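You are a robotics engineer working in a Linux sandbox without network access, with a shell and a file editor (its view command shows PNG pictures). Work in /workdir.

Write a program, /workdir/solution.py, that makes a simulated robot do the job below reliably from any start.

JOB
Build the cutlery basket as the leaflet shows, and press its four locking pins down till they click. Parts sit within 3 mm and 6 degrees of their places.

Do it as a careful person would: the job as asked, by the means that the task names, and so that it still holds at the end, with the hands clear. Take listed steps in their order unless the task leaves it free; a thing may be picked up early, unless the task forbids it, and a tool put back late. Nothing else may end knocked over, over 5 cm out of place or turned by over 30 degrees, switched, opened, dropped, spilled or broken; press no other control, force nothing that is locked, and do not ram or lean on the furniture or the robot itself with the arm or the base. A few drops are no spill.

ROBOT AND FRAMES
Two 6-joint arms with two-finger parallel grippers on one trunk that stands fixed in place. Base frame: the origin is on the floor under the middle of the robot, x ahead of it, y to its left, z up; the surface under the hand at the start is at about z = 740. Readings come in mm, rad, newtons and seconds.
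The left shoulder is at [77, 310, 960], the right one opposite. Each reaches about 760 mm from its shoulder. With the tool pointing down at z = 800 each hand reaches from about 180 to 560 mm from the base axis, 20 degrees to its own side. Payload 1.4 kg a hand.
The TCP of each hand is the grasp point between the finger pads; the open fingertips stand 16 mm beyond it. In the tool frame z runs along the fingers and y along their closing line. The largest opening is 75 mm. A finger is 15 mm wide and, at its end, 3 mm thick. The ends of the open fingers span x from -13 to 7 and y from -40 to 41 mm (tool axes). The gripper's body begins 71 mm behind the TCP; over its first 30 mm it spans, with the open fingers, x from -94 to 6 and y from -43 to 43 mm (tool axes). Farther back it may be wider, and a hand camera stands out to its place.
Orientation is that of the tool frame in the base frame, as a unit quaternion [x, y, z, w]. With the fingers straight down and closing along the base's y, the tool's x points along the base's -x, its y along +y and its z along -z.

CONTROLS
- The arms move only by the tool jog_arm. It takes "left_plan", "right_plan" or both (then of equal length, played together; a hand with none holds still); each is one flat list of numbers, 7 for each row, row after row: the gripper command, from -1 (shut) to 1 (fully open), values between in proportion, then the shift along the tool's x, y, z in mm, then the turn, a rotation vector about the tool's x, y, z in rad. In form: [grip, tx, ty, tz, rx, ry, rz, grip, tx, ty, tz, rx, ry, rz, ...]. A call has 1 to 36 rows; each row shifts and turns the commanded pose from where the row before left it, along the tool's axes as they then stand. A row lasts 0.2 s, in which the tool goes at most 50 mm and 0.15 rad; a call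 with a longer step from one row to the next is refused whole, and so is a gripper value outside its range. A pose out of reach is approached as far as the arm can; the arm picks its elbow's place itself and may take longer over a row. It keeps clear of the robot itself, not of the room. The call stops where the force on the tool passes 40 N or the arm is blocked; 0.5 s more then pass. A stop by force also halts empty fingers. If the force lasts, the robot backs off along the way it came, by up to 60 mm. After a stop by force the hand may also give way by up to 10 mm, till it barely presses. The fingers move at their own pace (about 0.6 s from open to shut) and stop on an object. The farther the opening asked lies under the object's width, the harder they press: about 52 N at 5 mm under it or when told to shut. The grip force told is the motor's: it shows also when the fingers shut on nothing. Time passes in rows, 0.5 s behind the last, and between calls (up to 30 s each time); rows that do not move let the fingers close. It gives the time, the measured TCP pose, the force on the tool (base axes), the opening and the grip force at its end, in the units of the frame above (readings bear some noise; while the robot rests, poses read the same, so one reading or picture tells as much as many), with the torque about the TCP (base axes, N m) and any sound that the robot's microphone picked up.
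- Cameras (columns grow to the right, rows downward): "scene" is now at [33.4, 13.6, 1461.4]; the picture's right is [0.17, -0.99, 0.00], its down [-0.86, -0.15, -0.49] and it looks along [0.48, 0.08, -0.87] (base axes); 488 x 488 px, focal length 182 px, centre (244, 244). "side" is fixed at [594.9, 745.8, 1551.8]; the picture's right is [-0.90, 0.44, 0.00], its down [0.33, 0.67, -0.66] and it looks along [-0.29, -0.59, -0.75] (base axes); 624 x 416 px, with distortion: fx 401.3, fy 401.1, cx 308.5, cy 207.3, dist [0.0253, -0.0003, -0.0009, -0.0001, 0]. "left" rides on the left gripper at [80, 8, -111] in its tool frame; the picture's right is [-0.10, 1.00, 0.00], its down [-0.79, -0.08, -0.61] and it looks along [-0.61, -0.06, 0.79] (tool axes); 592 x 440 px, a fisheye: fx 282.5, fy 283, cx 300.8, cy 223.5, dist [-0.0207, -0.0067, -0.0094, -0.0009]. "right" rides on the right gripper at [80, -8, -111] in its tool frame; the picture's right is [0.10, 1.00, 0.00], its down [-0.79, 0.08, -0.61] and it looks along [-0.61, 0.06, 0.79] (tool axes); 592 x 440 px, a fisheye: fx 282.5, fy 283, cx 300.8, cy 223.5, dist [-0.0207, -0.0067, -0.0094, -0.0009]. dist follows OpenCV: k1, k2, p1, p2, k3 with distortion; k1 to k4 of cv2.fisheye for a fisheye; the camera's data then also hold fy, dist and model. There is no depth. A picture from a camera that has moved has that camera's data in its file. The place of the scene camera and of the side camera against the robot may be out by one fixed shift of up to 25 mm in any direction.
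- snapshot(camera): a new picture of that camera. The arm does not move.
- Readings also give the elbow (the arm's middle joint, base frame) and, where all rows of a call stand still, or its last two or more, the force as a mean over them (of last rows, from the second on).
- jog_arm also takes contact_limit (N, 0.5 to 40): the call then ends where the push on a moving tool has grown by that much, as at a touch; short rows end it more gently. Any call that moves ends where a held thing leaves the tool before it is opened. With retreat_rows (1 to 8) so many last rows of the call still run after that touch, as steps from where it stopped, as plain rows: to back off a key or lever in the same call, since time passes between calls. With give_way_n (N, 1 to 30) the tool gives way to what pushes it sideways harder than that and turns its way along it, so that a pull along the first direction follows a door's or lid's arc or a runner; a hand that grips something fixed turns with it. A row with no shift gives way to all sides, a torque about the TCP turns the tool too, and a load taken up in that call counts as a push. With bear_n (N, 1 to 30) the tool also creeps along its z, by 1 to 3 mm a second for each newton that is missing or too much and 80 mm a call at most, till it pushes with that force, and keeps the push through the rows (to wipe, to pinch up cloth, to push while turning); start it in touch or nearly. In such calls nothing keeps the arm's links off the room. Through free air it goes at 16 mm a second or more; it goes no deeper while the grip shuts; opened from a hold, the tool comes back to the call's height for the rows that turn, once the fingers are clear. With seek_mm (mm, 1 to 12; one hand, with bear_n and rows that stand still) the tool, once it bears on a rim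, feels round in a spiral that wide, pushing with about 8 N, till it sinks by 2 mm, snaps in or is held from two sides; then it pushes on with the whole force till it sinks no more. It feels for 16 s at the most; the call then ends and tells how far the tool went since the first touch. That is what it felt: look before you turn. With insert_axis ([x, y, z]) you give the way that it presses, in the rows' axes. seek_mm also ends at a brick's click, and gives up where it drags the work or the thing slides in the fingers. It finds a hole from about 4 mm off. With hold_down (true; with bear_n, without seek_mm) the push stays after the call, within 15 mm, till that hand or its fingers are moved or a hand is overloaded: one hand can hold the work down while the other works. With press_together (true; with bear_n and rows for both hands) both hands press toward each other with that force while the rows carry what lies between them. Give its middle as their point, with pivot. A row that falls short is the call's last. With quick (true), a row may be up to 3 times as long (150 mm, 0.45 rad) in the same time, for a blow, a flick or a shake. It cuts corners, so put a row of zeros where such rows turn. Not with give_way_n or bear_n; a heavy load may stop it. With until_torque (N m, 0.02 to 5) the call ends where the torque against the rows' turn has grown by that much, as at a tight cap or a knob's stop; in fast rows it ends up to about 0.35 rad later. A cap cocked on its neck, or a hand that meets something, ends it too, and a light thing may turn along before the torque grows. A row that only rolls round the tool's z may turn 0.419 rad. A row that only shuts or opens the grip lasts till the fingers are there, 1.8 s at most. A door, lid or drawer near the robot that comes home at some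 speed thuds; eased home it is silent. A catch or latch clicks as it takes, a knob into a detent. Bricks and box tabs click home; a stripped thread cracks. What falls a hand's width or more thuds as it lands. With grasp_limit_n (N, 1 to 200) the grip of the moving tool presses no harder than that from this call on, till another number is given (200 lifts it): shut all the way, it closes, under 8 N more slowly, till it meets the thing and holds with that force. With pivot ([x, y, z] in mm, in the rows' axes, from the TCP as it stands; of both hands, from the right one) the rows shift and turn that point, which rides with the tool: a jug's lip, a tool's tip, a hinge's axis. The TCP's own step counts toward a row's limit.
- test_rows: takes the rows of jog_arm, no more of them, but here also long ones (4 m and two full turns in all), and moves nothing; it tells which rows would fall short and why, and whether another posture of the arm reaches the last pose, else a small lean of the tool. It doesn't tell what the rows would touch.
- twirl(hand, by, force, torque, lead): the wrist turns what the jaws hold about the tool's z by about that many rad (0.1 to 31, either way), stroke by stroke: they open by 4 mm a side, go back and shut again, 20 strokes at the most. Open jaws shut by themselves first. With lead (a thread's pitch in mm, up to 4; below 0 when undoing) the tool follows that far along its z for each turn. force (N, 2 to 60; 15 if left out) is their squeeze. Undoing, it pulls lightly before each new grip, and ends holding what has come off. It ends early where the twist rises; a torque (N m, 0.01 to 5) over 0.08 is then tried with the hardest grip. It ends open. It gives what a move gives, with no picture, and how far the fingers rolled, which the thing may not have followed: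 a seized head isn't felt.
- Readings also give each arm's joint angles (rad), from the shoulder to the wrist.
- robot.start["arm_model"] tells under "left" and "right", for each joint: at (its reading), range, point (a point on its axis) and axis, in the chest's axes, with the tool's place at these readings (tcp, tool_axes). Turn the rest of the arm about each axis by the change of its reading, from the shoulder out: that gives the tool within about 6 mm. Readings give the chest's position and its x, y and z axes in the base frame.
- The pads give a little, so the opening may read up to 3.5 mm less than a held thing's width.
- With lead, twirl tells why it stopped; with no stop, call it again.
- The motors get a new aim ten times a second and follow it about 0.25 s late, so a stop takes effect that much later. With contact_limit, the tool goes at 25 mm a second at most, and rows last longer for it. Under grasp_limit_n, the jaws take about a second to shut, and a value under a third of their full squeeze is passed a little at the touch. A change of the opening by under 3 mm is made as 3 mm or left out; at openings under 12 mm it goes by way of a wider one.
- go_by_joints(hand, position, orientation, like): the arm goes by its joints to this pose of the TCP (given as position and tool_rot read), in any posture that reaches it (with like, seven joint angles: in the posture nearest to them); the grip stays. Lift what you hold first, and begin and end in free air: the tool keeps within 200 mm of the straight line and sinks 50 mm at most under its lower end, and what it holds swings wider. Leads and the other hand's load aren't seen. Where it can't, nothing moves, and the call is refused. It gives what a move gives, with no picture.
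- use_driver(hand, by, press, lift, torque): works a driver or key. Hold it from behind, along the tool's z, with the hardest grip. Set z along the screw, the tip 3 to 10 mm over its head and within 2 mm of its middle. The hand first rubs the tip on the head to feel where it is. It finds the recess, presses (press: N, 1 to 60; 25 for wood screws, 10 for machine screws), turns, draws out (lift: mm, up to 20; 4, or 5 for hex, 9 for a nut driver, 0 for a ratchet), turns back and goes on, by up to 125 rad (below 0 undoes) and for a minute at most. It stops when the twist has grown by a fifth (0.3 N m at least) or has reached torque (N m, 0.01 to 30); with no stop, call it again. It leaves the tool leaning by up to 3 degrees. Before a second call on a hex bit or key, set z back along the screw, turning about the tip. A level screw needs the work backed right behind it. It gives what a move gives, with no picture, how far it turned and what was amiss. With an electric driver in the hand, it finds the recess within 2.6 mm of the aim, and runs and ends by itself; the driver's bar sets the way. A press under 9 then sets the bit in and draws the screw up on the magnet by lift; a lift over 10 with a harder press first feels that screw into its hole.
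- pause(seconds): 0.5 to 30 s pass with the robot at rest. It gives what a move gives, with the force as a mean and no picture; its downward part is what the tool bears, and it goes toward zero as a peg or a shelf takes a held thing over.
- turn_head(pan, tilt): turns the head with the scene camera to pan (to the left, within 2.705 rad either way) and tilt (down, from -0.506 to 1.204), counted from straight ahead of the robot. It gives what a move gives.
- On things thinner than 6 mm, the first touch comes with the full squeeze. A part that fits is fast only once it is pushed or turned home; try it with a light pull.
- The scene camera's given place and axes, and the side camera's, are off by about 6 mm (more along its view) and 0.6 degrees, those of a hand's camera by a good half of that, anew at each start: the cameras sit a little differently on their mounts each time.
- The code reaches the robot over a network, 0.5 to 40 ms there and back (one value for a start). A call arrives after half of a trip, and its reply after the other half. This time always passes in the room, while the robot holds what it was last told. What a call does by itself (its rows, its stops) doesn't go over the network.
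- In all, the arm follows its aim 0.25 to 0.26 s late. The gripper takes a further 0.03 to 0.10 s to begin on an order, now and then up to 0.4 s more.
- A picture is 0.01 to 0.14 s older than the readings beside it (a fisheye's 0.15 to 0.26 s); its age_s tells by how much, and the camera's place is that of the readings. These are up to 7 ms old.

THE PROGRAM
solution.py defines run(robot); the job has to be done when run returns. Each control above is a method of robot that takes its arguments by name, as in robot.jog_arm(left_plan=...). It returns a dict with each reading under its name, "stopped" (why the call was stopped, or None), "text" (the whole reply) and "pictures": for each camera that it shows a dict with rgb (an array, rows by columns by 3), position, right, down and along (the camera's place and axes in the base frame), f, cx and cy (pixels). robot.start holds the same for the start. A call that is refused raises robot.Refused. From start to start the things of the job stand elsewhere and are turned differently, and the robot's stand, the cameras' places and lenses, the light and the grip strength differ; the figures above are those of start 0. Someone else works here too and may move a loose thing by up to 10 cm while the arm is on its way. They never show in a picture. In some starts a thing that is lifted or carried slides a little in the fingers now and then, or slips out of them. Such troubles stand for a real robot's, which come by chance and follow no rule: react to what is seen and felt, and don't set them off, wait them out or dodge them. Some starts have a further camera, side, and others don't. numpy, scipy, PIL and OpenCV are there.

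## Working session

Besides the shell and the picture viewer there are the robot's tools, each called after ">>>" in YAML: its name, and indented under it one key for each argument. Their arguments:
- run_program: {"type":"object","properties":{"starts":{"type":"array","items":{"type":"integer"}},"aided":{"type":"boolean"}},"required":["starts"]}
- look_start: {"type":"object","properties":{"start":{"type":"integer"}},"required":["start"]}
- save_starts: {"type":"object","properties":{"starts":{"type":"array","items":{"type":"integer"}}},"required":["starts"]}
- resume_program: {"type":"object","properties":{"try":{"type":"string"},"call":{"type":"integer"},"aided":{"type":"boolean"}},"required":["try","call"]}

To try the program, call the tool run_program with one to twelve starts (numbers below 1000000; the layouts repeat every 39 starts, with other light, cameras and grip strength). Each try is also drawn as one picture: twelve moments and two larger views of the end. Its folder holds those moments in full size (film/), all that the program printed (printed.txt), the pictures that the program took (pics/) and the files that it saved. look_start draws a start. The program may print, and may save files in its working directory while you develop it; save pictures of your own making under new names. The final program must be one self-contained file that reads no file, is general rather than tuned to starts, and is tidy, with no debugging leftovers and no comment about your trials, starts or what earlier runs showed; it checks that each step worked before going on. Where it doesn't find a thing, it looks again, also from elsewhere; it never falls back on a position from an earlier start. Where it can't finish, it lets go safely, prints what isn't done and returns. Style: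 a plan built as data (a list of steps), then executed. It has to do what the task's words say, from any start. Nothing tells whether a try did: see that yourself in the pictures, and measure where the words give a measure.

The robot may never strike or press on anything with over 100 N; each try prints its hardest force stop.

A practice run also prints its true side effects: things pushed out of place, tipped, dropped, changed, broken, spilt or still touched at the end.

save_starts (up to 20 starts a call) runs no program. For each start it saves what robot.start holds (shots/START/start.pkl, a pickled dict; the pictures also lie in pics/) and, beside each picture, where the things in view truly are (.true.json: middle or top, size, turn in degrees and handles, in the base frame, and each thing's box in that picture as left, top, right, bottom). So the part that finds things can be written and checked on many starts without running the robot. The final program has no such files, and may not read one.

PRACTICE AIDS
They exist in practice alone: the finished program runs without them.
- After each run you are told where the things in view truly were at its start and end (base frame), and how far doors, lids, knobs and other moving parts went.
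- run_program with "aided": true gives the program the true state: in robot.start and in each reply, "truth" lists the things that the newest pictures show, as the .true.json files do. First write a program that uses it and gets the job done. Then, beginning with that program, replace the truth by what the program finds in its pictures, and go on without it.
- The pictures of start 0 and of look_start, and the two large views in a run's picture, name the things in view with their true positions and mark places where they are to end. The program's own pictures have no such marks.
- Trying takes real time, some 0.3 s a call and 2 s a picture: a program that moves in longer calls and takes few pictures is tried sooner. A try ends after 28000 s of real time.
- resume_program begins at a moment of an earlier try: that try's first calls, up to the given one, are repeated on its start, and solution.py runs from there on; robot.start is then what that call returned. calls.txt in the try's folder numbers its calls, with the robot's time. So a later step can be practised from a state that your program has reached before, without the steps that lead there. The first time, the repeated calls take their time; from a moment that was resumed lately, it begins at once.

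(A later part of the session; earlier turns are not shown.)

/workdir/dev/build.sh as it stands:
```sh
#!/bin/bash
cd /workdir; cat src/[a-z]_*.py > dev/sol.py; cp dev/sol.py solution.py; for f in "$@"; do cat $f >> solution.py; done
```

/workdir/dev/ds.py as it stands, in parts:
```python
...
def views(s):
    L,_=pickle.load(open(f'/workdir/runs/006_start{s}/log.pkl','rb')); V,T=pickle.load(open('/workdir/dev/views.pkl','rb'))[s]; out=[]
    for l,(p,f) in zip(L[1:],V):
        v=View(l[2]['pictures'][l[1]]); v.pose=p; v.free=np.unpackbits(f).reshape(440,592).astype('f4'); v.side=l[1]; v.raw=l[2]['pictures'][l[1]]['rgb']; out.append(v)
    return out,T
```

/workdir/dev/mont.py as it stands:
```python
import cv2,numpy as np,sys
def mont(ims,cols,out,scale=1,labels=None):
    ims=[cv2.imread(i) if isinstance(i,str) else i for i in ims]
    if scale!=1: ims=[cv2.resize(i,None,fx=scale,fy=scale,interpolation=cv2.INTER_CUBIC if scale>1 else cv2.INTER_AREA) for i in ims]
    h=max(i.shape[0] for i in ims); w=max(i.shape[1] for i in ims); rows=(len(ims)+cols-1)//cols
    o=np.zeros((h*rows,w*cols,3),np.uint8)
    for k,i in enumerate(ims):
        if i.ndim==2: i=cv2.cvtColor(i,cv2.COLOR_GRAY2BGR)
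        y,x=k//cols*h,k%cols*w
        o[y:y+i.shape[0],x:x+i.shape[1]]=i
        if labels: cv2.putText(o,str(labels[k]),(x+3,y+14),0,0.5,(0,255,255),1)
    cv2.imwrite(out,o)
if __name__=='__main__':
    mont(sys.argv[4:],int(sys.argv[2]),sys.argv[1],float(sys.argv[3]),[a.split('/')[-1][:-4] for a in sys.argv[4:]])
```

```bash
cd /workdir; cat src/e_find.py dev/arm0.py dev/ds.py
```

```text
# ---------------------------------------------------------------- finding things

CELL = 4.0
FIELD = np.stack(np.meshgrid(np.arange(60, 900, CELL), np.arange(-740, 700, CELL), [0.0], indexing="ij"), -1)[:, :, 0]


def coloured(view, colour):
    """1 where a picture has the colour, -1 where it hasn't, 0 where it can't tell."""
    top = view.rgb.max(-1)
    if colour == WHITE:
        share = (view.rgb.min(-1) > 0.62 * top) & (top > 0.6 * np.percentile(top[view.free > 0], 97))
    else:
        share = tint(view.rgb, colour) > {BLUE: 0.33, YELLOW: 0.38, RED: 0.45}[colour] * top + 5
    return (2 * cv2.morphologyEx(share.astype(np.float32), cv2.MORPH_CLOSE, np.ones((3, 3))) - 1) * view.free


def footprint(views, colour, heights):
    """A map of the table: where the pictures show the colour at all of these heights."""
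    total, count = 0, 0.3
    for view in views:
        image = coloured(view, colour)
        layers = np.array([view.sample(image, view.pixels(FIELD + (TABLE + z) * Z)) for z in heights])
        sight = unit(view.pose[:3, 3] - FIELD - TABLE * Z)[..., 2] ** 2
        total, count = total + sight * layers.min(0), count + sight * (layers.min(0) != 0)
    return total / count


def best_places(chart, template, yaws, most=3):
    """Where a template (a function of x and y) fits a map best."""
    span = np.arange(-48, 49) * CELL
    u, v = np.meshgrid(span, span, indexing="ij")
    scores = []
    for yaw in yaws:
        kernel = template(u * np.cos(yaw) + v * np.sin(yaw), v * np.cos(yaw) - u * np.sin(yaw)).astype(np.float32)
        kernel /= 2 * np.where(kernel > 0, kernel[kernel > 0].sum(), -kernel[kernel < 0].sum())
        scores.append(cv2.filter2D(chart.astype(np.float32), -1, kernel, borderType=cv2.BORDER_CONSTANT))
    scores, places = np.array(scores), []
    for _ in range(most):
        k, i, j = np.unravel_index(scores.argmax(), scores.shape)
        places.append((scores[k, i, j], at(*FIELD[i, j, :2], TABLE, yaws[k])))
        scores[:, norm(FIELD - FIELD[i, j]) < 40] = -1
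    return places


def band(half, inner, outer):
    """A template: an oblong's border of some width, with nothing just outside or inside of it."""
    def template(x, y):
        depth = np.minimum(half[0] - abs(x), half[1] - abs(y))
        return np.select([depth < -outer, depth < 0, depth < inner, depth < inner + outer], [0, -1, 1, -1])
    return template


def find_basket(views):
    def template(x, y):
        return band(BASKET_HALF, 110, 24)(x, y)
    return best_places(footprint(views, BLUE, (6, 35, 66)), template, np.arange(-90, 90, 3) * DEG)


def find_rail(views, high=TRAY_FLOOR):
    chart = footprint(views, BLUE, (high + RAIL_HIGH - 3,))
    places = best_places(chart, band(BASKET_HALF + 1, RAIL_BAR + 2, 14), np.arange(-90, 90, 2) * DEG)
    return [(score, moved(pose, high * Z)) for score, pose in places]


def find_divider_tray(views):
    """The two yellow dividers tell where their tray is."""
    def template(x, y):
        off = np.minimum(abs(y - CLIP_ROWS[0]), abs(y - CLIP_ROWS[1]))
        return np.select([(off < 5) & (abs(x) < 130), (off < 35) & (abs(x) < 160) & ((off > 10) | (abs(x) > 138))], [1, -1])
    return best_places(footprint(views, YELLOW, (30, 52, 74)), template, np.arange(-40, 40, 2) * DEG)


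def fit_alone(views, shape, pose, sigmas, others, rounds=2):
    """Fits a shape to several pictures whose places are known; gives the pose and the fits."""
    for shrink in np.geomspace(1, 0.5, rounds):
        cov, fits = np.diag((shrink * sigmas) ** 2), []
        for view in views:
            fit = view.fit(shape, pose, cov + EDGE_DOUBT * 9, others)
            if fit.points >= 12 and fit.support > 0.3:
                soften = np.linalg.inv(np.eye(6) + 9 * fit.weight @ EDGE_DOUBT)
                cov = np.linalg.solve(np.eye(6) + cov @ soften @ fit.weight, cov)
                pose = nudged(pose, cov @ soften @ fit.pull)
            fits.append(fit)
    return pose, fits


class Barrels:
    """Where one picture shows two short parallel edges, a post's width apart, with plain grey between."""
    WAYS, LEVEL, GRAIN = 12, TABLE + 25, 2.5

    def __init__(self, view, low, high):
        self.view, self.eye = view, view.pose[:3, 3]
        logs = np.log(cv2.GaussianBlur(view.rgb, (0, 0), 0.8) + 20)
        dx, dy = (cv2.Sobel(logs, cv2.CV_32F, *order, scale=0.125) for order in ((1, 0), (0, 1)))
        xx, xy, yy = dot(dx, dx), dot(dx, dy), dot(dy, dy)
        size = np.sqrt(xx + yy) + 1e-6
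        edge = np.clip((size - 0.012) / 0.035, 0, 1) * view.free
        self.field = cv2.GaussianBlur(np.dstack([(xx - yy) / size ** 2 * edge, 2 * xy / size ** 2 * edge, edge]), (0, 0), 0.8)
        grey = np.clip((0.36 - np.ptp(view.rgb, axis=-1) / (view.rgb.max(-1) + 20)) / 0.1, 0, 1)
        self.plain = grey * np.clip((0.2 - size) / 0.1, 0, 1) * view.free
        self.low = np.array([*low - 30, self.LEVEL])
        grid = np.meshgrid(*(np.arange(a - 30, b + 30, self.GRAIN) for a, b in zip(low, high)), [self.LEVEL])
        points = np.stack(grid, -1)[:, :, 0]
        pixel, axes = view.pixels(points), along(points - self.eye)
        steps = [view.pixels(points + axes[..., :3, k]) - pixel for k in (0, 1)]
        self.seen = view.sample(cv2.erode(view.free, np.ones((15, 15))), pixel)
        self.maps = [self._barrel(pixel, np.cos(a) * steps[0] + np.sin(a) * steps[1], np.cos(a) * steps[1] - np.sin(a) * steps[0])
                     for a in np.arange(self.WAYS) * np.pi / self.WAYS]

    def edge(self, pixel, run):
        """How clearly an edge runs that way at each pixel."""
        x, y = np.moveaxis(unit(run), -1, 0)
        field = self.view.sample(self.field, pixel)
        return np.maximum(2.5 * (field[..., 0] * (y * y - x * x) - field[..., 1] * 2 * x * y) - 1.5 * field[..., 2], 0)

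    def _barrel(self, pixel, run, side):
        def pair(*lengths):
            sides = [self.edge(np.array([pixel + sign * POST_RADIUS * side + t * run for t in lengths]), run).mean(0) for sign in (-1, 1)]
            return np.sqrt(sides[0] * sides[1])
        inside = np.mean([self.view.sample(self.plain, pixel + s * side + t * run) for s, t in combos((-4, 4), (-7, 7))], 0)
        return ((pair(-11, 0, 11) - 0.8 * np.maximum(pair(-50, -40), pair(40, 50))) * inside).astype(np.float32)

    def look_up(self, chart, points):
        way = points - self.eye
        return View.sample(chart, (self.eye + way * ((self.LEVEL - self.eye[2]) / way[..., 2:]) - self.low)[..., :2] / self.GRAIN)

    def for_axes(self, points, axes):
        local = np.einsum("pij,ai->paj", along(points - self.eye)[:, :3, :2], axes)
        ways = np.rint(np.arctan2(local[..., 1], local[..., 0]) / np.pi * self.WAYS).astype(int) % self.WAYS
        return np.take_along_axis(np.stack([self.look_up(chart, points) for chart in self.maps], -1), ways, 1)

    def for_posts(self, centres, axes):
        """How much of a post's outline shows, for each of several poses."""
        sight = unit(self.eye - centres)
        side = unit(np.cross(axes, sight))
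        pixel = self.view.pixels(centres)
        run, side, front = (self.view.pixels(centres + way) - pixel for way in (axes, side, np.cross(side, axes)))
        lean = np.sign(dot(run, front))[:, None]
        body = [self.edge(np.array([pixel + sign * POST_RADIUS * side + t * run for t in (-19, -7, 7, 19)]), run).mean(0) for sign in (-1, 1)]
        spigots = [self.edge(pixel + s * side + t * run, run) for s, t in combos((-7.3, 7.3), (-30, 30))]
        ends = [self.edge(pixel + sign * (34.5 * run + 7 * lean * front), side) for sign in (-1, 1)]
        shoulders = [self.edge(pixel + s * side + sign * (23 * run + 5 * lean * front), side - 1.5 * np.sign(s) * sign * lean * front)
                     for s, sign in combos((-9.6, 9.6), (-1, 1))]
        inside = np.mean([self.view.sample(self.plain, pixel + s * side + t * run) for s, t in combos((-4, 4), (-10, 0, 10))], 0)
        return inside * (0.45 * np.sqrt(body[0] * body[1]) + 0.2 * np.mean(spigots, 0) + 0.2 * np.mean(ends, 0) + 0.15 * np.mean(shoulders, 0))


def peaks(scores, centres, axes, most):
    """The best of some posts, none of which overlap."""
    scores, chosen = scores.copy(), []
    while len(chosen) < most and scores.max(initial=0) > 0.05:
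        chosen.append(scores.argmax())
        way = centres - centres[chosen[-1]]
        scores[(norm(way) < 24) & (norm(np.cross(way, axes[chosen[-1]])) < 11)] = 0
    return np.array(chosen, int)


def post_guesses(views, low, high, others, most=12):
    """Poses at which several pictures agree on a post."""
    charts = [Barrels(view, low, high) for view in views]

    def agreed(values, seen):
        return sum(value * sees for value, sees in zip(values, seen)) / (seen.sum(0) + 0.7)

    points = combos(np.arange(low[0], high[0], 3), np.arange(low[1], high[1], 3), TABLE + np.arange(11, 56, 4))
    seen = np.array([each.look_up(each.seen, points) for each in charts])
    best = np.argsort(-agreed([each.look_up(np.max(each.maps, 0), points) for each in charts], seen))[:9000]
    best = best[others.distance(points[best]) > 7]
    points = points[best]
    seen = (seen[:, best] * [~others.hide(each.eye, points) for each in charts])[..., None]
    axes = np.array([[np.sin(tilt) * np.cos(yaw), np.sin(tilt) * np.sin(yaw), np.cos(tilt)]
                     for tilt in np.arange(0, 91, 15) * DEG
                     for yaw in np.linspace(0, 2 * np.pi, 1 + int(24 * np.sin(tilt)), endpoint=False)])
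    scores = agreed([each.for_axes(points, axes) for each in charts], seen)
    above = points[:, 2:] - TABLE - np.maximum(POST_LONG / 2 * axes[:, 2] + 6 * norm(axes[:, :2]), POST_RADIUS)
    scores[(above < -5) | (above > 22)] = 0
    best = peaks(scores.max(1), points, axes[scores.argmax(1)], 70)
    centres, axes, seen = points[best], axes[scores.argmax(1)[best]], np.repeat(seen[:, best, 0], 60, axis=1)
    dice, rows = np.random.default_rng(0), np.arange(len(best))
    for spread in np.geomspace(1, 0.2, 7):
        shake = spread * dice.normal(size=(7, 60)) * (np.arange(60) > 0)
        tried_axes = unit(axes[:, None] + 0.15 * shake[:3].T)
        tried = centres[:, None] + 1.8 * shake[3:6].T + 7 * shake[6][:, None] * axes[:, None]
        scores = agreed([each.for_posts(tried.reshape(-1, 3), tried_axes.reshape(-1, 3)) for each in charts], seen).reshape(-1, 60)
        centres, axes = tried[rows, scores.argmax(1)], tried_axes[rows, scores.argmax(1)]
    return [(scores[i].max(), along(axes[i], centres[i])) for i in peaks(scores.max(1), centres, axes, most)]


def post_score(views, pose, others):
    """How well the pictures bear out a post at this pose, from 0 to 1."""
    total, count = 0.0, 40
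    for view in views:
        fit = view.fit(SHAPES["post"], pose, 4 * EDGE_DOUBT, others)
        total, count = total + fit.points * fit.support, count + fit.points
    return total / count


def find_posts(views, low, high, others):
    """The loose posts in a part of the table, the likeliest first."""
    found = []
    for _, guess in post_guesses(views, low, high, others):
        near = sorted((view for view in views if view.sample(view.free, view.pixels(guess[:3, 3])) > 0.5),
                      key=lambda view: norm(view.pose[:3, 3] - guess[:3, 3]))[:5]
        pose, _ = fit_alone(near, SHAPES["post"], guess, np.array([1.5, 1.5, 3, 0.08, 0.08, 1e-3]), others)
        found.append((post_score(near, pose, others), pose))
    kept = []
    for score, pose in sorted(found, key=lambda pair: -pair[0]):
        axis = apply(pose, np.outer((-22, 0, 22), Z))
        if Solids([(SHAPES["post"], other) for _, other in kept]).distance(axis).min() > 5:
            kept.append((score, pose))
    return kept


import pickle
np.set_printoptions(precision=1,suppress=True,linewidth=200)
STIFF=np.array([80,80,80,10,10,10.])*1000
FRICTION=np.array([.008,.023,.020,.012,.012,.010])
LOG=[]
class Arm:
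    def __init__(s,robot,side):
        s.robot,s.side,s.grip=robot,side,1.0
        s.take(robot.start); s.aim=s.q.copy(); s.lag=np.array([-FRICTION,FRICTION])
    def take(s,r):
        s.r=r; T=forward(s.side,np.delete(r[s.side+'_joint angles'],2)); T[:3,3]=r[s.side+'_position']; s.q=solve_joints(s.side,T)[0]
    def play(s,aims,tag='',**k):
        rows=[];last=s.aim
        for a in aims:
            A,B=forward(s.side,last),forward(s.side,a)
            n=int(max(1,np.ceil(norm(A[:3,3]-B[:3,3])/42),np.ceil(norm(rotvec(A[:3,:3].T@B[:3,:3]))/.125)))
            for i in range(1,n+1):
                B=forward(s.side,last+(a-last)*i/n); D=inverse(A)@B; A=B
                rows.append([s.grip,*D[:3,3],*rotvec(D[:3,:3])])
            last=a
        for i in range(0,len(rows),36):
            s.take(s.robot.jog_arm(**{s.side+'_plan':np.ravel(rows[i:i+36]).tolist()},**k))
            if s.r['stopped']: print('STOP',s.r['stopped']); last=s.q; break
        s.aim=last.copy(); LOG.append((tag,s.side,s.aim,s.q,s.r['t'],s.r.get(s.side+'_mean force',s.r[s.side+'_contact_force']),s.r[s.side+'_ft_torque']))
    def follow(s,path,hold=2,extra=0,tag=''):
        lead=s.aim-s.q; last=s.q; aims=[]
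        for q in path:
            d=q-last; want=np.where(d>0,s.lag[1],s.lag[0]); w=np.clip(abs(d)/.001-.5,0,1)
            lead=lead+(want-lead)*w; aims.append(q+lead+extra); last=q
        before=s.q if len(path)<2 else path[-2]; q0=s.q
        s.play(aims+aims[-1:]*hold,tag)
        obs=s.aim-s.q-extra
        for j in range(6):
            if abs(d[j])>.0015:
                k=int(d[j]>0); s.lag[k,j]+=.8*(obs[j]-s.lag[k,j])
        s.lag[1]=np.clip(s.lag[1],-.01,.06); s.lag[0]=np.clip(s.lag[0],-.06,.01)
    def err(s,q):
        return forward(s.side,s.q)[:3,3]-forward(s.side,q)[:3,3]
    def line(s,T,step=20):
        A=forward(s.side,s.q); n=int(max(1,np.ceil(norm(A[:3,3]-T[:3,3])/step),np.ceil(norm(rotvec(A[:3,:3].T@T[:3,:3]))/.1)))
        q,m=solve_joints(s.side,between(A,T,np.arange(1,n+1)/n)); assert m.min()>.02,m
        return list(q)
    def settle(s,T,tag,hold=2,step=20):
        q=solve_joints(s.side,T)[0]
        for it in range(4):
            s.follow(s.line(T,step),hold,tag=tag); e=s.err(q)
            print(tag,it,s.r['t'],'e',e,'dq',(s.q-q)*1000,'lag',(s.aim-s.q)*1000)
            if norm(e)<.6 and abs(s.q-q).max()<.005: break
def pose(p,yaw=0,pitch=0,roll=0):
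    return frame((Rotation.from_euler('z',yaw,degrees=True)*Rotation.from_euler('y',-pitch,degrees=True)*Rotation.from_euler('x',roll,degrees=True)).as_matrix()@np.diag([-1.,1,-1]),p)
import sys,glob,pickle,time,json
sys.path.insert(0,'/workdir/dev')
import sol
from sol import *
from mont import mont
np.set_printoptions(precision=2,suppress=True,linewidth=200)
def truth_of(s):
    tr={}
    out=[]
    for f in sorted(glob.glob(f'/workdir/shots/{s}/pics/*.true.json')):
        for t in json.load(open(f))['things']:
            k=(t['name'],tuple(t['centre']))
            if k not in tr: tr[k]=t
    return list(tr.values())
def tpose(t):
    n=t['name']; c=np.array(t['centre']); y=np.radians(t['yaw'])
    if n=='cutlery basket': return 'basket',at(c[0],c[1],740,y)
    if n=='top rail': return 'rail',at(c[0],c[1],744,y)
    if 'divider' in n and 'tray' not in n: return n,at(c[0],c[1],744,y)
    if 'tray' in n: return n,at(c[0],c[1],740,y+np.pi/2)
    if n=='locking pin': return 'pin',at(c[0],c[1],c[2]-49)
    if n=='corner post': return 'post',at(*c)
    return None,None
def draw(view,w,things=None,scale=1,gamma=.7):
    im=cv2.resize((255*(np.clip(view.rgb[...,::-1],0,255)/255)**gamma).astype('u1'),None,fx=scale,fy=scale,interpolation=cv2.INTER_CUBIC)
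    for t in things or w.things:
        px=view.outline(t.shape,t.pose,w.solids([t]),view.free)[0]
        col=(0,255,0) if t.fit and t.fit.used else (255,0,255)
        for p in px: 
            x,y=int((p[0]+.5)*scale),int((p[1]+.5)*scale); im[y:y+1+(scale>1),x:x+1+(scale>1)]=col
    return im
STARTS=[1,2,4,5,6,9,10,12,18,24,28,34]
def load(s):
    L,tr=pickle.load(open(f'/workdir/runs/006_start{s}/log.pkl','rb'))
    st=dict(L[0][3]); st['pictures']={}
    w=World()
    hands={}
    for side in ('right','left'):
        l=[l for l in L if l[1]==side][0]; st=dict(l[3]); st['pictures']=l[2]['pictures']
        hands[side]=Hand(side,w,st)
    return L[1:],w,hands
def views(s):
    L,_=pickle.load(open(f'/workdir/runs/006_start{s}/log.pkl','rb')); V,T=pickle.load(open('/workdir/dev/views.pkl','rb'))[s]; out=[]
    for l,(p,f) in zip(L[1:],V):
        v=View(l[2]['pictures'][l[1]]); v.pose=p; v.free=np.unpackbits(f).reshape(440,592).astype('f4'); v.side=l[1]; v.raw=l[2]['pictures'][l[1]]['rgb']; out.append(v)
    return out,T
```

```bash
cd /workdir; ls start0/pics pics shots/0 shots/0/pics runs/006_start1 | head -100; cat dev/t1.py dev/t7.py dev/t9.py dev/mont.py; cat tr2.py; cat dev/ex2.py
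```

```text
pics:
a.png
b.png
scene.png
side0.png
side1.png

runs/006_start1:
calls.txt
film
film.png
log.pkl
pics
printed.txt
solution.py

shots/0:
pics
start.pkl

shots/0/pics:
000_left.json
000_left.png
000_left.true.json
000_right.json
000_right.png
000_right.true.json
000_scene.json
000_scene.png
000_scene.true.json
000_side.json
000_side.png
000_side.true.json

start0/pics:
000_left.json
000_left.png
000_right.json
000_right.png
000_scene.json
000_scene.png
000_side.json
000_side.png
from ds import *
OUT=[];VIEWS={}
for s in STARTS:
    L,w,H=load(s); tr=truth_of(s)
    for t in tr:
        k,p=tpose(t)
        if k=='basket' : w.add(k,p,doubts(.4,.1,.0003,.006))
        if k=='rail': rail=w.add(k,p,doubts(.4,.2,.0003,.006))
        if k and 'divider' in k and 'tray' not in k: w.add(k,p,doubts(.4,.2,.01,.006))
    w.add('rail tray',moved(rail.pose,-4*Z),doubts(.5,.1,.0003,.003),rail)
    for t in tr:
        k,p=tpose(t)
        if k=='pin' or k=='post' and t['tilt']<3: w.add(k,p,doubts(1,.5,.03,.001))
    w.things.sort(key=lambda t:['basket','rail','long divider','short divider','rail tray','pin','post'].index(t.kind))
    VIEWS[s]=[]; jump=[]
    for i,l in enumerate(L):
        h=H[l[1]]; h.read(l[3]); v=View(l[2]['pictures'][l[1]]); t0=time.time()
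        w.see_fingers(h,v); A=h.tool(); w.see(h,v,w.things); B=h.tool(); jump.append((norm(A[:3,3]-B[:3,3]),norm(rotvec(A[:3,:3].T@B[:3,:3]))*1000))
        res=[]
        for t in w.things:
            if t.fit.used:
                px,nr,sl,r=v.outline(t.shape,t.pose,w.solids([t]),v.free); pl,st=v.edges_near(px,nr,r[:,9],4,v.free); c=pl.shape[1]//2
                res.append((t.kind,r,pl[:,c],st[:,c],norm(sl[:,:3])))
        OUT.append((s,l[1],h.joints.copy(),h.tool(),res,[(t.kind,t.fit.points,t.fit.support) for t in w.things]))
        VIEWS[s].append((v.pose.copy(),np.packbits(v.free>0)))
    VIEWS[s]=(VIEWS[s],[(t.kind,t.pose) for t in w.things])
    print(s,' '.join(f'{a:.1f}/{b:.0f}' for a,b in jump))
pickle.dump(OUT,open('/workdir/dev/t1.pkl','wb')); pickle.dump(VIEWS,open('views.pkl','wb'))
from ds import *
ims=[];FOUND={}
for s in STARTS:
    V,T=views(s); tr=truth_of(s); t0=time.time()
    R=[V[i] for i in (1,2,4,5,6,9)]
    tray=[p for k,p in T if k=='rail tray'][0]
    posts=[t for t in tr if t['name']=='corner post' and abs(t['centre'][2]-784)>.5]
    oth=Solids([(SHAPES[k],p) for k,p in T if k!='post' or abs(p[2,3]-784)<1.2])
    F=find_posts(R,tray[:2,3]+[-220,-150],tray[:2,3]+[260,280],oth)
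    o=[];FOUND[s]=[]
    for sc,p in F[:len(posts)+3]:
        d=[norm(p[:3,3]-t['centre']) for t in posts]; t=posts[np.argmin(d)]; tilt=np.degrees(np.arccos(abs(p[2,2])))
        o.append(f"{sc:.2f}"+(f"[{min(d):.1f} {tilt:.0f}/{t['tilt']}]" if min(d)<15 else 'x'))
        if min(d)<5: FOUND[s].append((t,p))
        elif sc>.4:
            v=min(R,key=lambda v:norm(v.pose[:3,3]-p[:3,3])+1000*(v.sample(v.free,v.pixels(p[:3,3]))<.5)); u=v.pixels(p[:3,3]); k=1.6*norm(v.pose[:3,3]-p[:3,3])/282
            im=cv2.warpAffine(v.raw[...,::-1],np.array([[k,0,90-k*u[0]],[0,k,90-k*u[1]]]),(180,180),flags=cv2.INTER_CUBIC); cv2.putText(im,f"{s} {sc:.2f}",(2,12),0,.45,(0,255,255))
            for q in v.outline(SHAPES['post'],p,oth,v.free)[0]: cv2.circle(im,tuple(np.rint((q-u)*k+90).astype(int)),1,(0,255,0),-1)
            ims.append(im)
    print(s,len(posts),round(time.time()-t0,1),*o)
if ims: mont(ims[:24],8,'/workdir/pics/a.png')
pickle.dump(FOUND,open('found.pkl','wb'))
from ds import *
for s in STARTS:
    V,T=views(s); tr=truth_of(s); t0=time.time()
    R=[V[i] for i in (1,2,4,5,6,9)]
    tray=[p for k,p in T if k=='rail tray'][0]
    posts=[t for t in tr if t['name']=='corner post' and abs(t['centre'][2]-784)>.5]
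    oth=Solids([(SHAPES[k],p) for k,p in T if k!='post' or abs(p[2,3]-784)<1.2])
    F=post_guesses(R,tray[:2,3]+[-220,-150],tray[:2,3]+[260,280],oth,30)
    o=[]
    for i,(sc,p) in enumerate(F):
        d=[norm(p[:3,3]-t['centre']) for t in posts]; t=posts[np.argmin(d)]; tilt=np.degrees(np.arccos(abs(p[2,2])))
        if i<5 or min(d)<15: o.append(f"{sc:.2f}"+(f"[#{i} {min(d):.1f} {tilt:.0f}/{t['tilt']}]" if min(d)<15 else 'x'))
    print(s,len(posts),round(time.time()-t0,1),*o)
import cv2,numpy as np,sys
def mont(ims,cols,out,scale=1,labels=None):
    ims=[cv2.imread(i) if isinstance(i,str) else i for i in ims]
    if scale!=1: ims=[cv2.resize(i,None,fx=scale,fy=scale,interpolation=cv2.INTER_CUBIC if scale>1 else cv2.INTER_AREA) for i in ims]
    h=max(i.shape[0] for i in ims); w=max(i.shape[1] for i in ims); rows=(len(ims)+cols-1)//cols
    o=np.zeros((h*rows,w*cols,3),np.uint8)
    for k,i in enumerate(ims):
        if i.ndim==2: i=cv2.cvtColor(i,cv2.COLOR_GRAY2BGR)
        y,x=k//cols*h,k%cols*w
        o[y:y+i.shape[0],x:x+i.shape[1]]=i
        if labels: cv2.putText(o,str(labels[k]),(x+3,y+14),0,0.5,(0,255,255),1)
    cv2.imwrite(out,o)
if __name__=='__main__':
    mont(sys.argv[4:],int(sys.argv[2]),sys.argv[1],float(sys.argv[3]),[a.split('/')[-1][:-4] for a in sys.argv[4:]])
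import json,glob,sys
import numpy as np
for s in (map(int,sys.argv[1:]) if sys.argv[1:] else range(39)):
    th={}
    for f in glob.glob(f'shots/{s}/pics/*.true.json'):
        for t in json.load(open(f))['things']:
            th[(t['name'],tuple(t['centre']))]=t
    T=list(th.values())
    g=lambda n:[t for t in T if t['name']==n]
    b=g('cutlery basket')[0]; r=g('top rail')[0]; d=sorted(g('short divider'),key=lambda t:t['centre'][1]); L=g('long divider')
    print(s,'B',b['centre'][:2],b['yaw'],'R',r['centre'],r['yaw'],'D',d[0]['centre'][:2],d[0]['yaw'],len(d),len(L),len(g('locking pin')),'cams',len(glob.glob(f'shots/{s}/pics/*.png')))
    a=np.radians(r['yaw']); R=np.array([[np.cos(a),np.sin(a)],[-np.sin(a),np.cos(a)]])
    print('      ',[ (tuple(int(v) for v in R@(np.array(t['centre'][:2])-r['centre'][:2])),int(t['centre'][2]),t['tilt']) for t in g('corner post')], [t['tilt'] for t in g('locking pin')])
def run(robot):
    rng=np.random.default_rng(int(abs(robot.start['right_position'][1])*10))
    R=Arm(robot,'right'); L=Arm(robot,'left')
    tr={t['name']:np.array(t['centre']) for t in robot.start['truth']}
    for A,s in ((R,-1),(L,1)):
        if not A.go(pose([260,s*430,990],0,5)): print('no park')
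    LOG.append(('scene','scene',robot.snapshot(camera='scene'),L.last))
    rail=tr['top rail']; bas=tr['cutlery basket']; div=tr['long divider']+[0,60,0]
    for A,s,tg in ((R,-1,[rail,rail+[60,130,0],rail+[-60,130,0],bas,rail+[150,80,0],rail+[130,0,0],rail+[0,100,0],bas,rail,rail+[100,150,0],bas]),(L,1,[div,div,bas,bas,div,bas])):
        for k,t in enumerate(tg):
            for it in range(3000):
                rad=np.degrees(np.arctan2(t[1]-s*300,t[0]-60))
                T=pose([0,0,0],rad+rng.uniform(-85,85),rng.uniform(-10,25+it/100),rng.uniform(-12,12))
                ray=T[:3,:3]@np.array([-.36,0,.93])
                cz=rng.uniform(990,1080); cam=np.array([t[0],t[1],760])-ray/-ray[2]*(cz-760)+np.r_[rng.normal(0,10+it/30,2),0]
                T[:3,3]=cam-T[:3,:3]@[80,0,-111]
                if T[2,3]<895 or T[0,3]>rail[0]+110 or s*T[1,3]<-130 or not A.ok(T) or np.hypot(*(cam[:2]-[60,s*300]))<170: continue
                d=T[:3,3]-A.T[:3,3]; rv=Rot.from_matrix(A.T[:3,:3].T@T[:3,:3]).as_rotvec()
                if all(A.ok(frame(A.T[:3,:3]@rot(rv*u),A.T[:3,3]+d*u)) for u in np.linspace(0,1,30)): break
            else: continue
            A.g=[1,-1,-1,1,-.4,-1][k%6]
            A.go(T,hold=5); A.snap('v')
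        A.g=1
        if not A.go(pose([260,s*430,990],0,5)): print('no park'); break
    for l in LOG:
        for p in l[2]['pictures'].values(): pass
    pickle.dump((LOG,robot.start['truth']),open('log.pkl','wb'))
```

View /workdir/start0/pics/000_side.png

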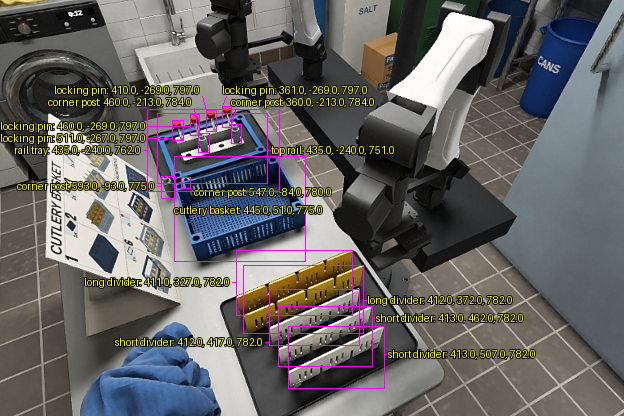

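View /workdir/start0/pics/000_scene.png

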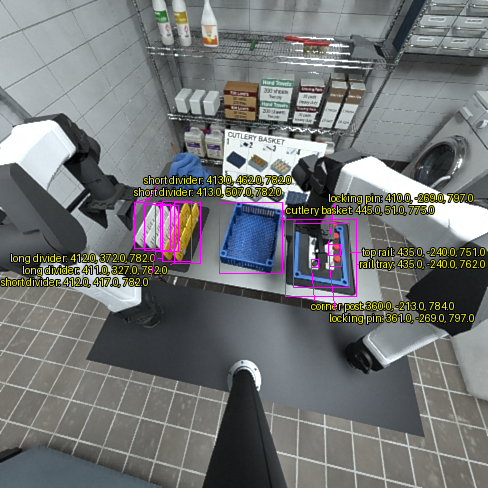

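```bash
cd /workdir/dev; ./build.sh; python3 ../tr2.py 2>/dev/null | head -0; cd /workdir; python3 tr2.py; cd dev; python3 - <<'E'
from ds import *
ims=[]
for s in (1,6,18):
    V,T=views(s)
    ims+=[V[i].raw[...,::-1].copy() for i in (1,4)]
mont(ims,2,'/workdir/pics/a.png')
E
```

```text
0 B [445.0, 51.0] 177.0 R [435.0, -240.0, 751.0] 0.0 D [412.0, 417.0] -1.0 3 2 4 cams 4
       [((-75, 27), 784, 0), ((112, 156), 780, 36), ((25, 27), 784, 0), ((158, 147), 775, 0)] [2, 2, 2, 2]
1 B [491.0, -43.0] 170.0 R [435.0, -340.0, 751.0] 0.0 D [455.0, 253.0] -3.0 3 2 4 cams 4
       [((-75, 27), 784, 0), ((-25, 27), 784, 0), ((25, 27), 784, 0), ((82, 79), 765, 116)] [2, 2, 2, 2]
2 B [359.0, 27.0] -168.0 R [333.0, -286.0, 751.0] -5.0 D [336.0, 357.0] -1.0 3 2 4 cams 4
       [((-74, 26), 784, 0), ((120, 150), 775, 0), ((24, 27), 784, 0), ((124, 45), 771, 126)] [2, 2, 2, 2]
3 B [537.0, -112.0] 3.0 R [476.0, -398.0, 751.0] -5.0 D [475.0, 231.0] 0.0 3 2 4 cams 4
       [((-74, 26), 784, 0), ((-43, 151), 782, 25), ((25, 27), 784, 0), ((74, 27), 784, 0)] [2, 2, 2, 2]
4 B [386.0, 82.0] -175.0 R [441.0, -246.0, 751.0] 5.0 D [437.0, 369.0] -2.0 3 2 4 cams 4
       [((-74, 26), 784, 0), ((-60, 163), 751, 90), ((160, 174), 751, 90), ((129, 171), 751, 90)] [2, 2, 2, 2]
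5 B [358.0, 14.0] -171.0 R [335.0, -290.0, 751.0] 0.0 D [345.0, 322.0] 8.0 3 2 4 cams 4
       [((-75, 27), 784, 0), ((26, 166), 751, 90), ((-28, -77), 764, 114), ((156, 145), 775, 0)] [2, 2, 2, 2]
6 B [466.0, -46.0] 4.0 R [440.0, -358.0, 751.0] -1.0 D [446.0, 275.0] -4.0 3 2 4 cams 4
       [((-75, 27), 784, 0), ((107, 163), 775, 0), ((200, 118), 766, 52), ((-168, 107), 786, 0)] [2, 2, 2, 2]
7 B [509.0, 66.0] -88.0 R [490.0, -290.0, 751.0] -4.0 D [469.0, 385.0] -3.0 3 2 4 cams 4
       [((-75, 27), 784, 0), ((22, 79), 765, 116), ((78, 170), 751, 90), ((74, 27), 784, 0)] [2, 2, 2, 2]
8 B [351.0, 47.0] 77.0 R [377.0, -273.0, 751.0] -2.0 D [385.0, 411.0] -6.0 3 2 4 cams 4
       [((-74, 26), 784, 0), ((97, 59), 759, 103), ((25, 26), 784, 0), ((75, 27), 784, 0)] [2, 2, 2, 2]
9 B [601.0, -28.0] -96.0 R [535.0, -340.0, 751.0] 0.0 D [523.0, 286.0] -3.0 3 2 4 cams 4
       [((-126, -25), 772, 121), ((-79, 79), 765, 116), ((-117, 96), 769, 90), ((201, 116), 766, 52)] [2, 2, 2, 2]
10 B [472.0, -76.0] -90.0 R [472.0, -399.0, 751.0] 2.0 D [497.0, 252.0] 7.0 3 2 4 cams 4
       [((-75, 26), 784, 0), ((38, 149), 775, 0), ((183, -10), 775, 0), ((-101, 74), 764, 113)] [2, 2, 2, 2]
11 B [532.0, 37.0] -75.0 R [518.0, -285.0, 751.0] 0.0 D [542.0, 355.0] 1.0 3 2 4 cams 4
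       [((-75, 26), 784, 0), ((-25, 27), 784, 0), ((-55, 79), 765, 116), ((75, 27), 784, 0)] [2, 2, 2, 2]
12 B [407.0, 78.0] -87.0 R [381.0, -238.0, 751.0] -1.0 D [378.0, 398.0] -1.0 3 2 4 cams 4
       [((-75, 27), 784, 0), ((-25, 27), 784, 0), ((202, -66), 751, 90), ((202, 131), 763, 59)] [2, 2, 2, 2]
13 B [378.0, 70.0] 176.0 R [335.0, -240.0, 751.0] 0.0 D [323.0, 370.0] -2.0 3 2 4 cams 4
       [((-75, 27), 784, 0), ((-25, 27), 784, 0), ((18, 144), 775, 0), ((85, 168), 751, 90)] [2, 2, 2, 2]
14 B [387.0, -67.0] 3.0 R [378.0, -395.0, 751.0] 6.0 D [369.0, 249.0] 2.0 3 2 4 cams 4
       [((-74, 26), 784, 0), ((2, 152), 751, 90), ((25, 27), 784, 0), ((203, 97), 763, 60)] [2, 2, 2, 2]
15 B [493.0, 15.0] -1.0 R [486.0, -279.0, 751.0] 0.0 D [496.0, 381.0] -9.0 3 2 4 cams 4
       [((-75, 26), 784, 0), ((-25, 27), 784, 0), ((25, 27), 784, 0), ((201, 117), 766, 54)] [2, 2, 2, 2]
16 B [484.0, -115.0] 157.0 R [494.0, -476.0, 751.0] 3.0 D [508.0, 211.0] 1.0 3 2 4 cams 4
       [((-74, 26), 784, 0), ((-64, 171), 751, 90), ((-23, 180), 775, 0), ((75, 26), 784, 0)] [2, 2, 2, 2]
17 B [405.0, -125.0] -90.0 R [381.0, -446.0, 751.0] 4.0 D [372.0, 169.0] 1.0 3 2 4 cams 4
       [((-74, 26), 784, 0), ((-25, 26), 784, 0), ((131, 153), 782, 21), ((75, 27), 784, 0)] [2, 2, 2, 2]
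18 B [565.0, -124.0] 87.0 R [491.0, -468.0, 751.0] 9.0 D [492.0, 210.0] 3.0 3 2 4 cams 4
       [((-74, 27), 784, 0), ((205, 41), 759, 68), ((206, 118), 751, 90), ((75, 26), 784, 0)] [2, 2, 2, 2]
19 B [387.0, 89.0] -174.0 R [318.0, -266.0, 751.0] 2.0 D [328.0, 403.0] 1.0 3 2 4 cams 4
       [((-76, 25), 784, 0), ((183, 92), 775, 0), ((195, 31), 775, 0), ((138, 183), 775, 0)] [2, 3, 2, 0]
20 B [404.0, -81.0] -95.0 R [323.0, -386.0, 751.0] -2.0 D [353.0, 267.0] 4.0 3 2 4 cams 4
       [((-75, 26), 784, 0), ((-25, 27), 784, 0), ((213, 6), 751, 90), ((182, 101), 775, 0)] [3, 2, 2, 2]
21 B [467.0, -112.0] 169.0 R [433.0, -447.0, 751.0] 1.0 D [450.0, 219.0] 3.0 3 2 4 cams 4
       [((-74, 27), 784, 0), ((43, 148), 775, 0), ((25, 26), 784, 0), ((94, 149), 775, 0)] [2, 2, 2, 2]
22 B [438.0, -66.0] 16.0 R [435.0, -390.0, 751.0] 0.0 D [424.0, 284.0] 1.0 3 2 4 cams 4
       [((-75, 27), 784, 0), ((-25, 27), 784, 0), ((2, 171), 751, 90), ((81, 171), 751, 90)] [2, 2, 2, 2]
23 B [510.0, -54.0] -76.0 R [540.0, -401.0, 751.0] 3.0 D [561.0, 267.0] 1.0 3 2 4 cams 4
       [((-74, 26), 784, 0), ((-24, 26), 784, 0), ((131, 147), 775, 0), ((129, 21), 769, 90)] [2, 2, 2, 2]
24 B [464.0, -16.0] 95.0 R [435.0, -340.0, 751.0] 0.0 D [443.0, 331.0] -1.0 3 2 4 cams 4
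       [((-169, 36), 786, 0), ((-39, 155), 781, 28), ((25, 27), 784, 0), ((206, 15), 751, 90)] [2, 2, 2, 2]
25 B [464.0, -55.0] 18.0 R [473.0, -402.0, 751.0] 4.0 D [469.0, 258.0] -1.0 3 2 4 cams 4
       [((-74, 27), 784, 0), ((-24, 26), 784, 0), ((99, 170), 751, 90), ((-19, 169), 751, 90)] [2, 2, 2, 2]
26 B [536.0, 44.0] -89.0 R [535.0, -290.0, 751.0] 0.0 D [547.0, 359.0] -7.0 3 2 4 cams 4
       [((-75, 27), 784, 0), ((-25, 27), 784, 0), ((40, 165), 768, 48), ((-10, 144), 775, 0)] [2, 2, 2, 2]
27 B [462.0, 34.0] 7.0 R [491.0, -293.0, 751.0] 10.0 D [495.0, 363.0] -1.0 3 2 4 cams 4
       [((-75, 25), 784, 0), ((-40, 146), 775, 0), ((24, 27), 784, 0), ((74, 27), 784, 0)] [2, 2, 2, 2]
28 B [509.0, -43.0] -84.0 R [492.0, -360.0, 751.0] -4.0 D [489.0, 320.0] -12.0 3 2 4 cams 4
       [((-74, 26), 784, 0), ((-176, 174), 751, 90), ((169, -55), 786, 0), ((75, 26), 784, 0)] [2, 2, 2, 2]
29 B [391.0, 108.0] 173.0 R [321.0, -292.0, 751.0] 0.0 D [359.0, 389.0] -1.0 3 2 4 cams 4
       [((-75, 27), 784, 0), ((101, 173), 751, 90), ((136, 133), 786, 0), ((207, 17), 751, 90)] [2, 2, 2, 2]
30 B [530.0, 90.0] -84.0 R [497.0, -236.0, 751.0] 2.0 D [488.0, 424.0] 5.0 3 2 4 cams 4
       [((-75, 26), 784, 0), ((-65, 170), 751, 90), ((84, 160), 776, 41), ((74, 26), 784, 0)] [2, 2, 2, 2]
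31 B [357.0, -19.0] 91.0 R [388.0, -344.0, 751.0] 1.0 D [397.0, 312.0] -7.0 3 2 4 cams 4
       [((-74, 26), 784, 0), ((-24, 26), 784, 0), ((-19, 78), 765, 116), ((195, -18), 751, 90)] [2, 2, 2, 2]
32 B [388.0, 33.0] 92.0 R [426.0, -294.0, 751.0] 5.0 D [442.0, 357.0] 6.0 3 2 4 cams 4
       [((-74, 26), 784, 0), ((-86, 149), 775, 0), ((205, 59), 758, 71), ((204, 11), 758, 71)] [2, 2, 2, 2]
33 B [395.0, -1.0] -87.0 R [383.0, -327.0, 751.0] -10.0 D [387.0, 352.0] -7.0 3 2 4 cams 4
       [((-75, 27), 784, 0), ((-26, 26), 784, 0), ((24, 27), 784, 0), ((183, 49), 775, 0)] [2, 2, 2, 2]
34 B [491.0, -58.0] -93.0 R [493.0, -379.0, 751.0] 1.0 D [482.0, 256.0] -5.0 3 2 4 cams 4
       [((-74, 26), 784, 0), ((-126, 118), 755, 90), ((25, 27), 784, 0), ((204, 74), 759, 67)] [2, 2, 2, 2]
35 B [572.0, -105.0] 87.0 R [470.0, -430.0, 751.0] -3.0 D [490.0, 214.0] 1.0 3 2 4 cams 4
       [((-75, 27), 784, 0), ((-25, 26), 784, 0), ((24, 27), 784, 0), ((183, 24), 775, 0)] [0, 2, 0, 2]
36 B [361.0, -1.0] -16.0 R [367.0, -335.0, 751.0] 2.0 D [393.0, 295.0] -1.0 3 2 4 cams 4
       [((-75, 27), 784, 0), ((-47, 170), 751, 90), ((44, 163), 751, 90), ((19, 79), 765, 115)] [2, 2, 2, 2]
37 B [498.0, -62.0] -82.0 R [485.0, -390.0, 751.0] 0.0 D [489.0, 259.0] -6.0 3 2 4 cams 4
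       [((-75, 27), 784, 0), ((-92, 60), 759, 101), ((175, 142), 775, 0), ((71, 157), 751, 90)] [2, 2, 2, 2]
38 B [386.0, -84.0] -76.0 R [373.0, -431.0, 751.0] 0.0 D [402.0, 269.0] 5.0 3 2 4 cams 4
       [((-75, 27), 784, 0), ((-25, 27), 784, 0), ((25, 27), 784, 0), ((75, 26), 784, 0)] [3, 0, 2, 0]
```

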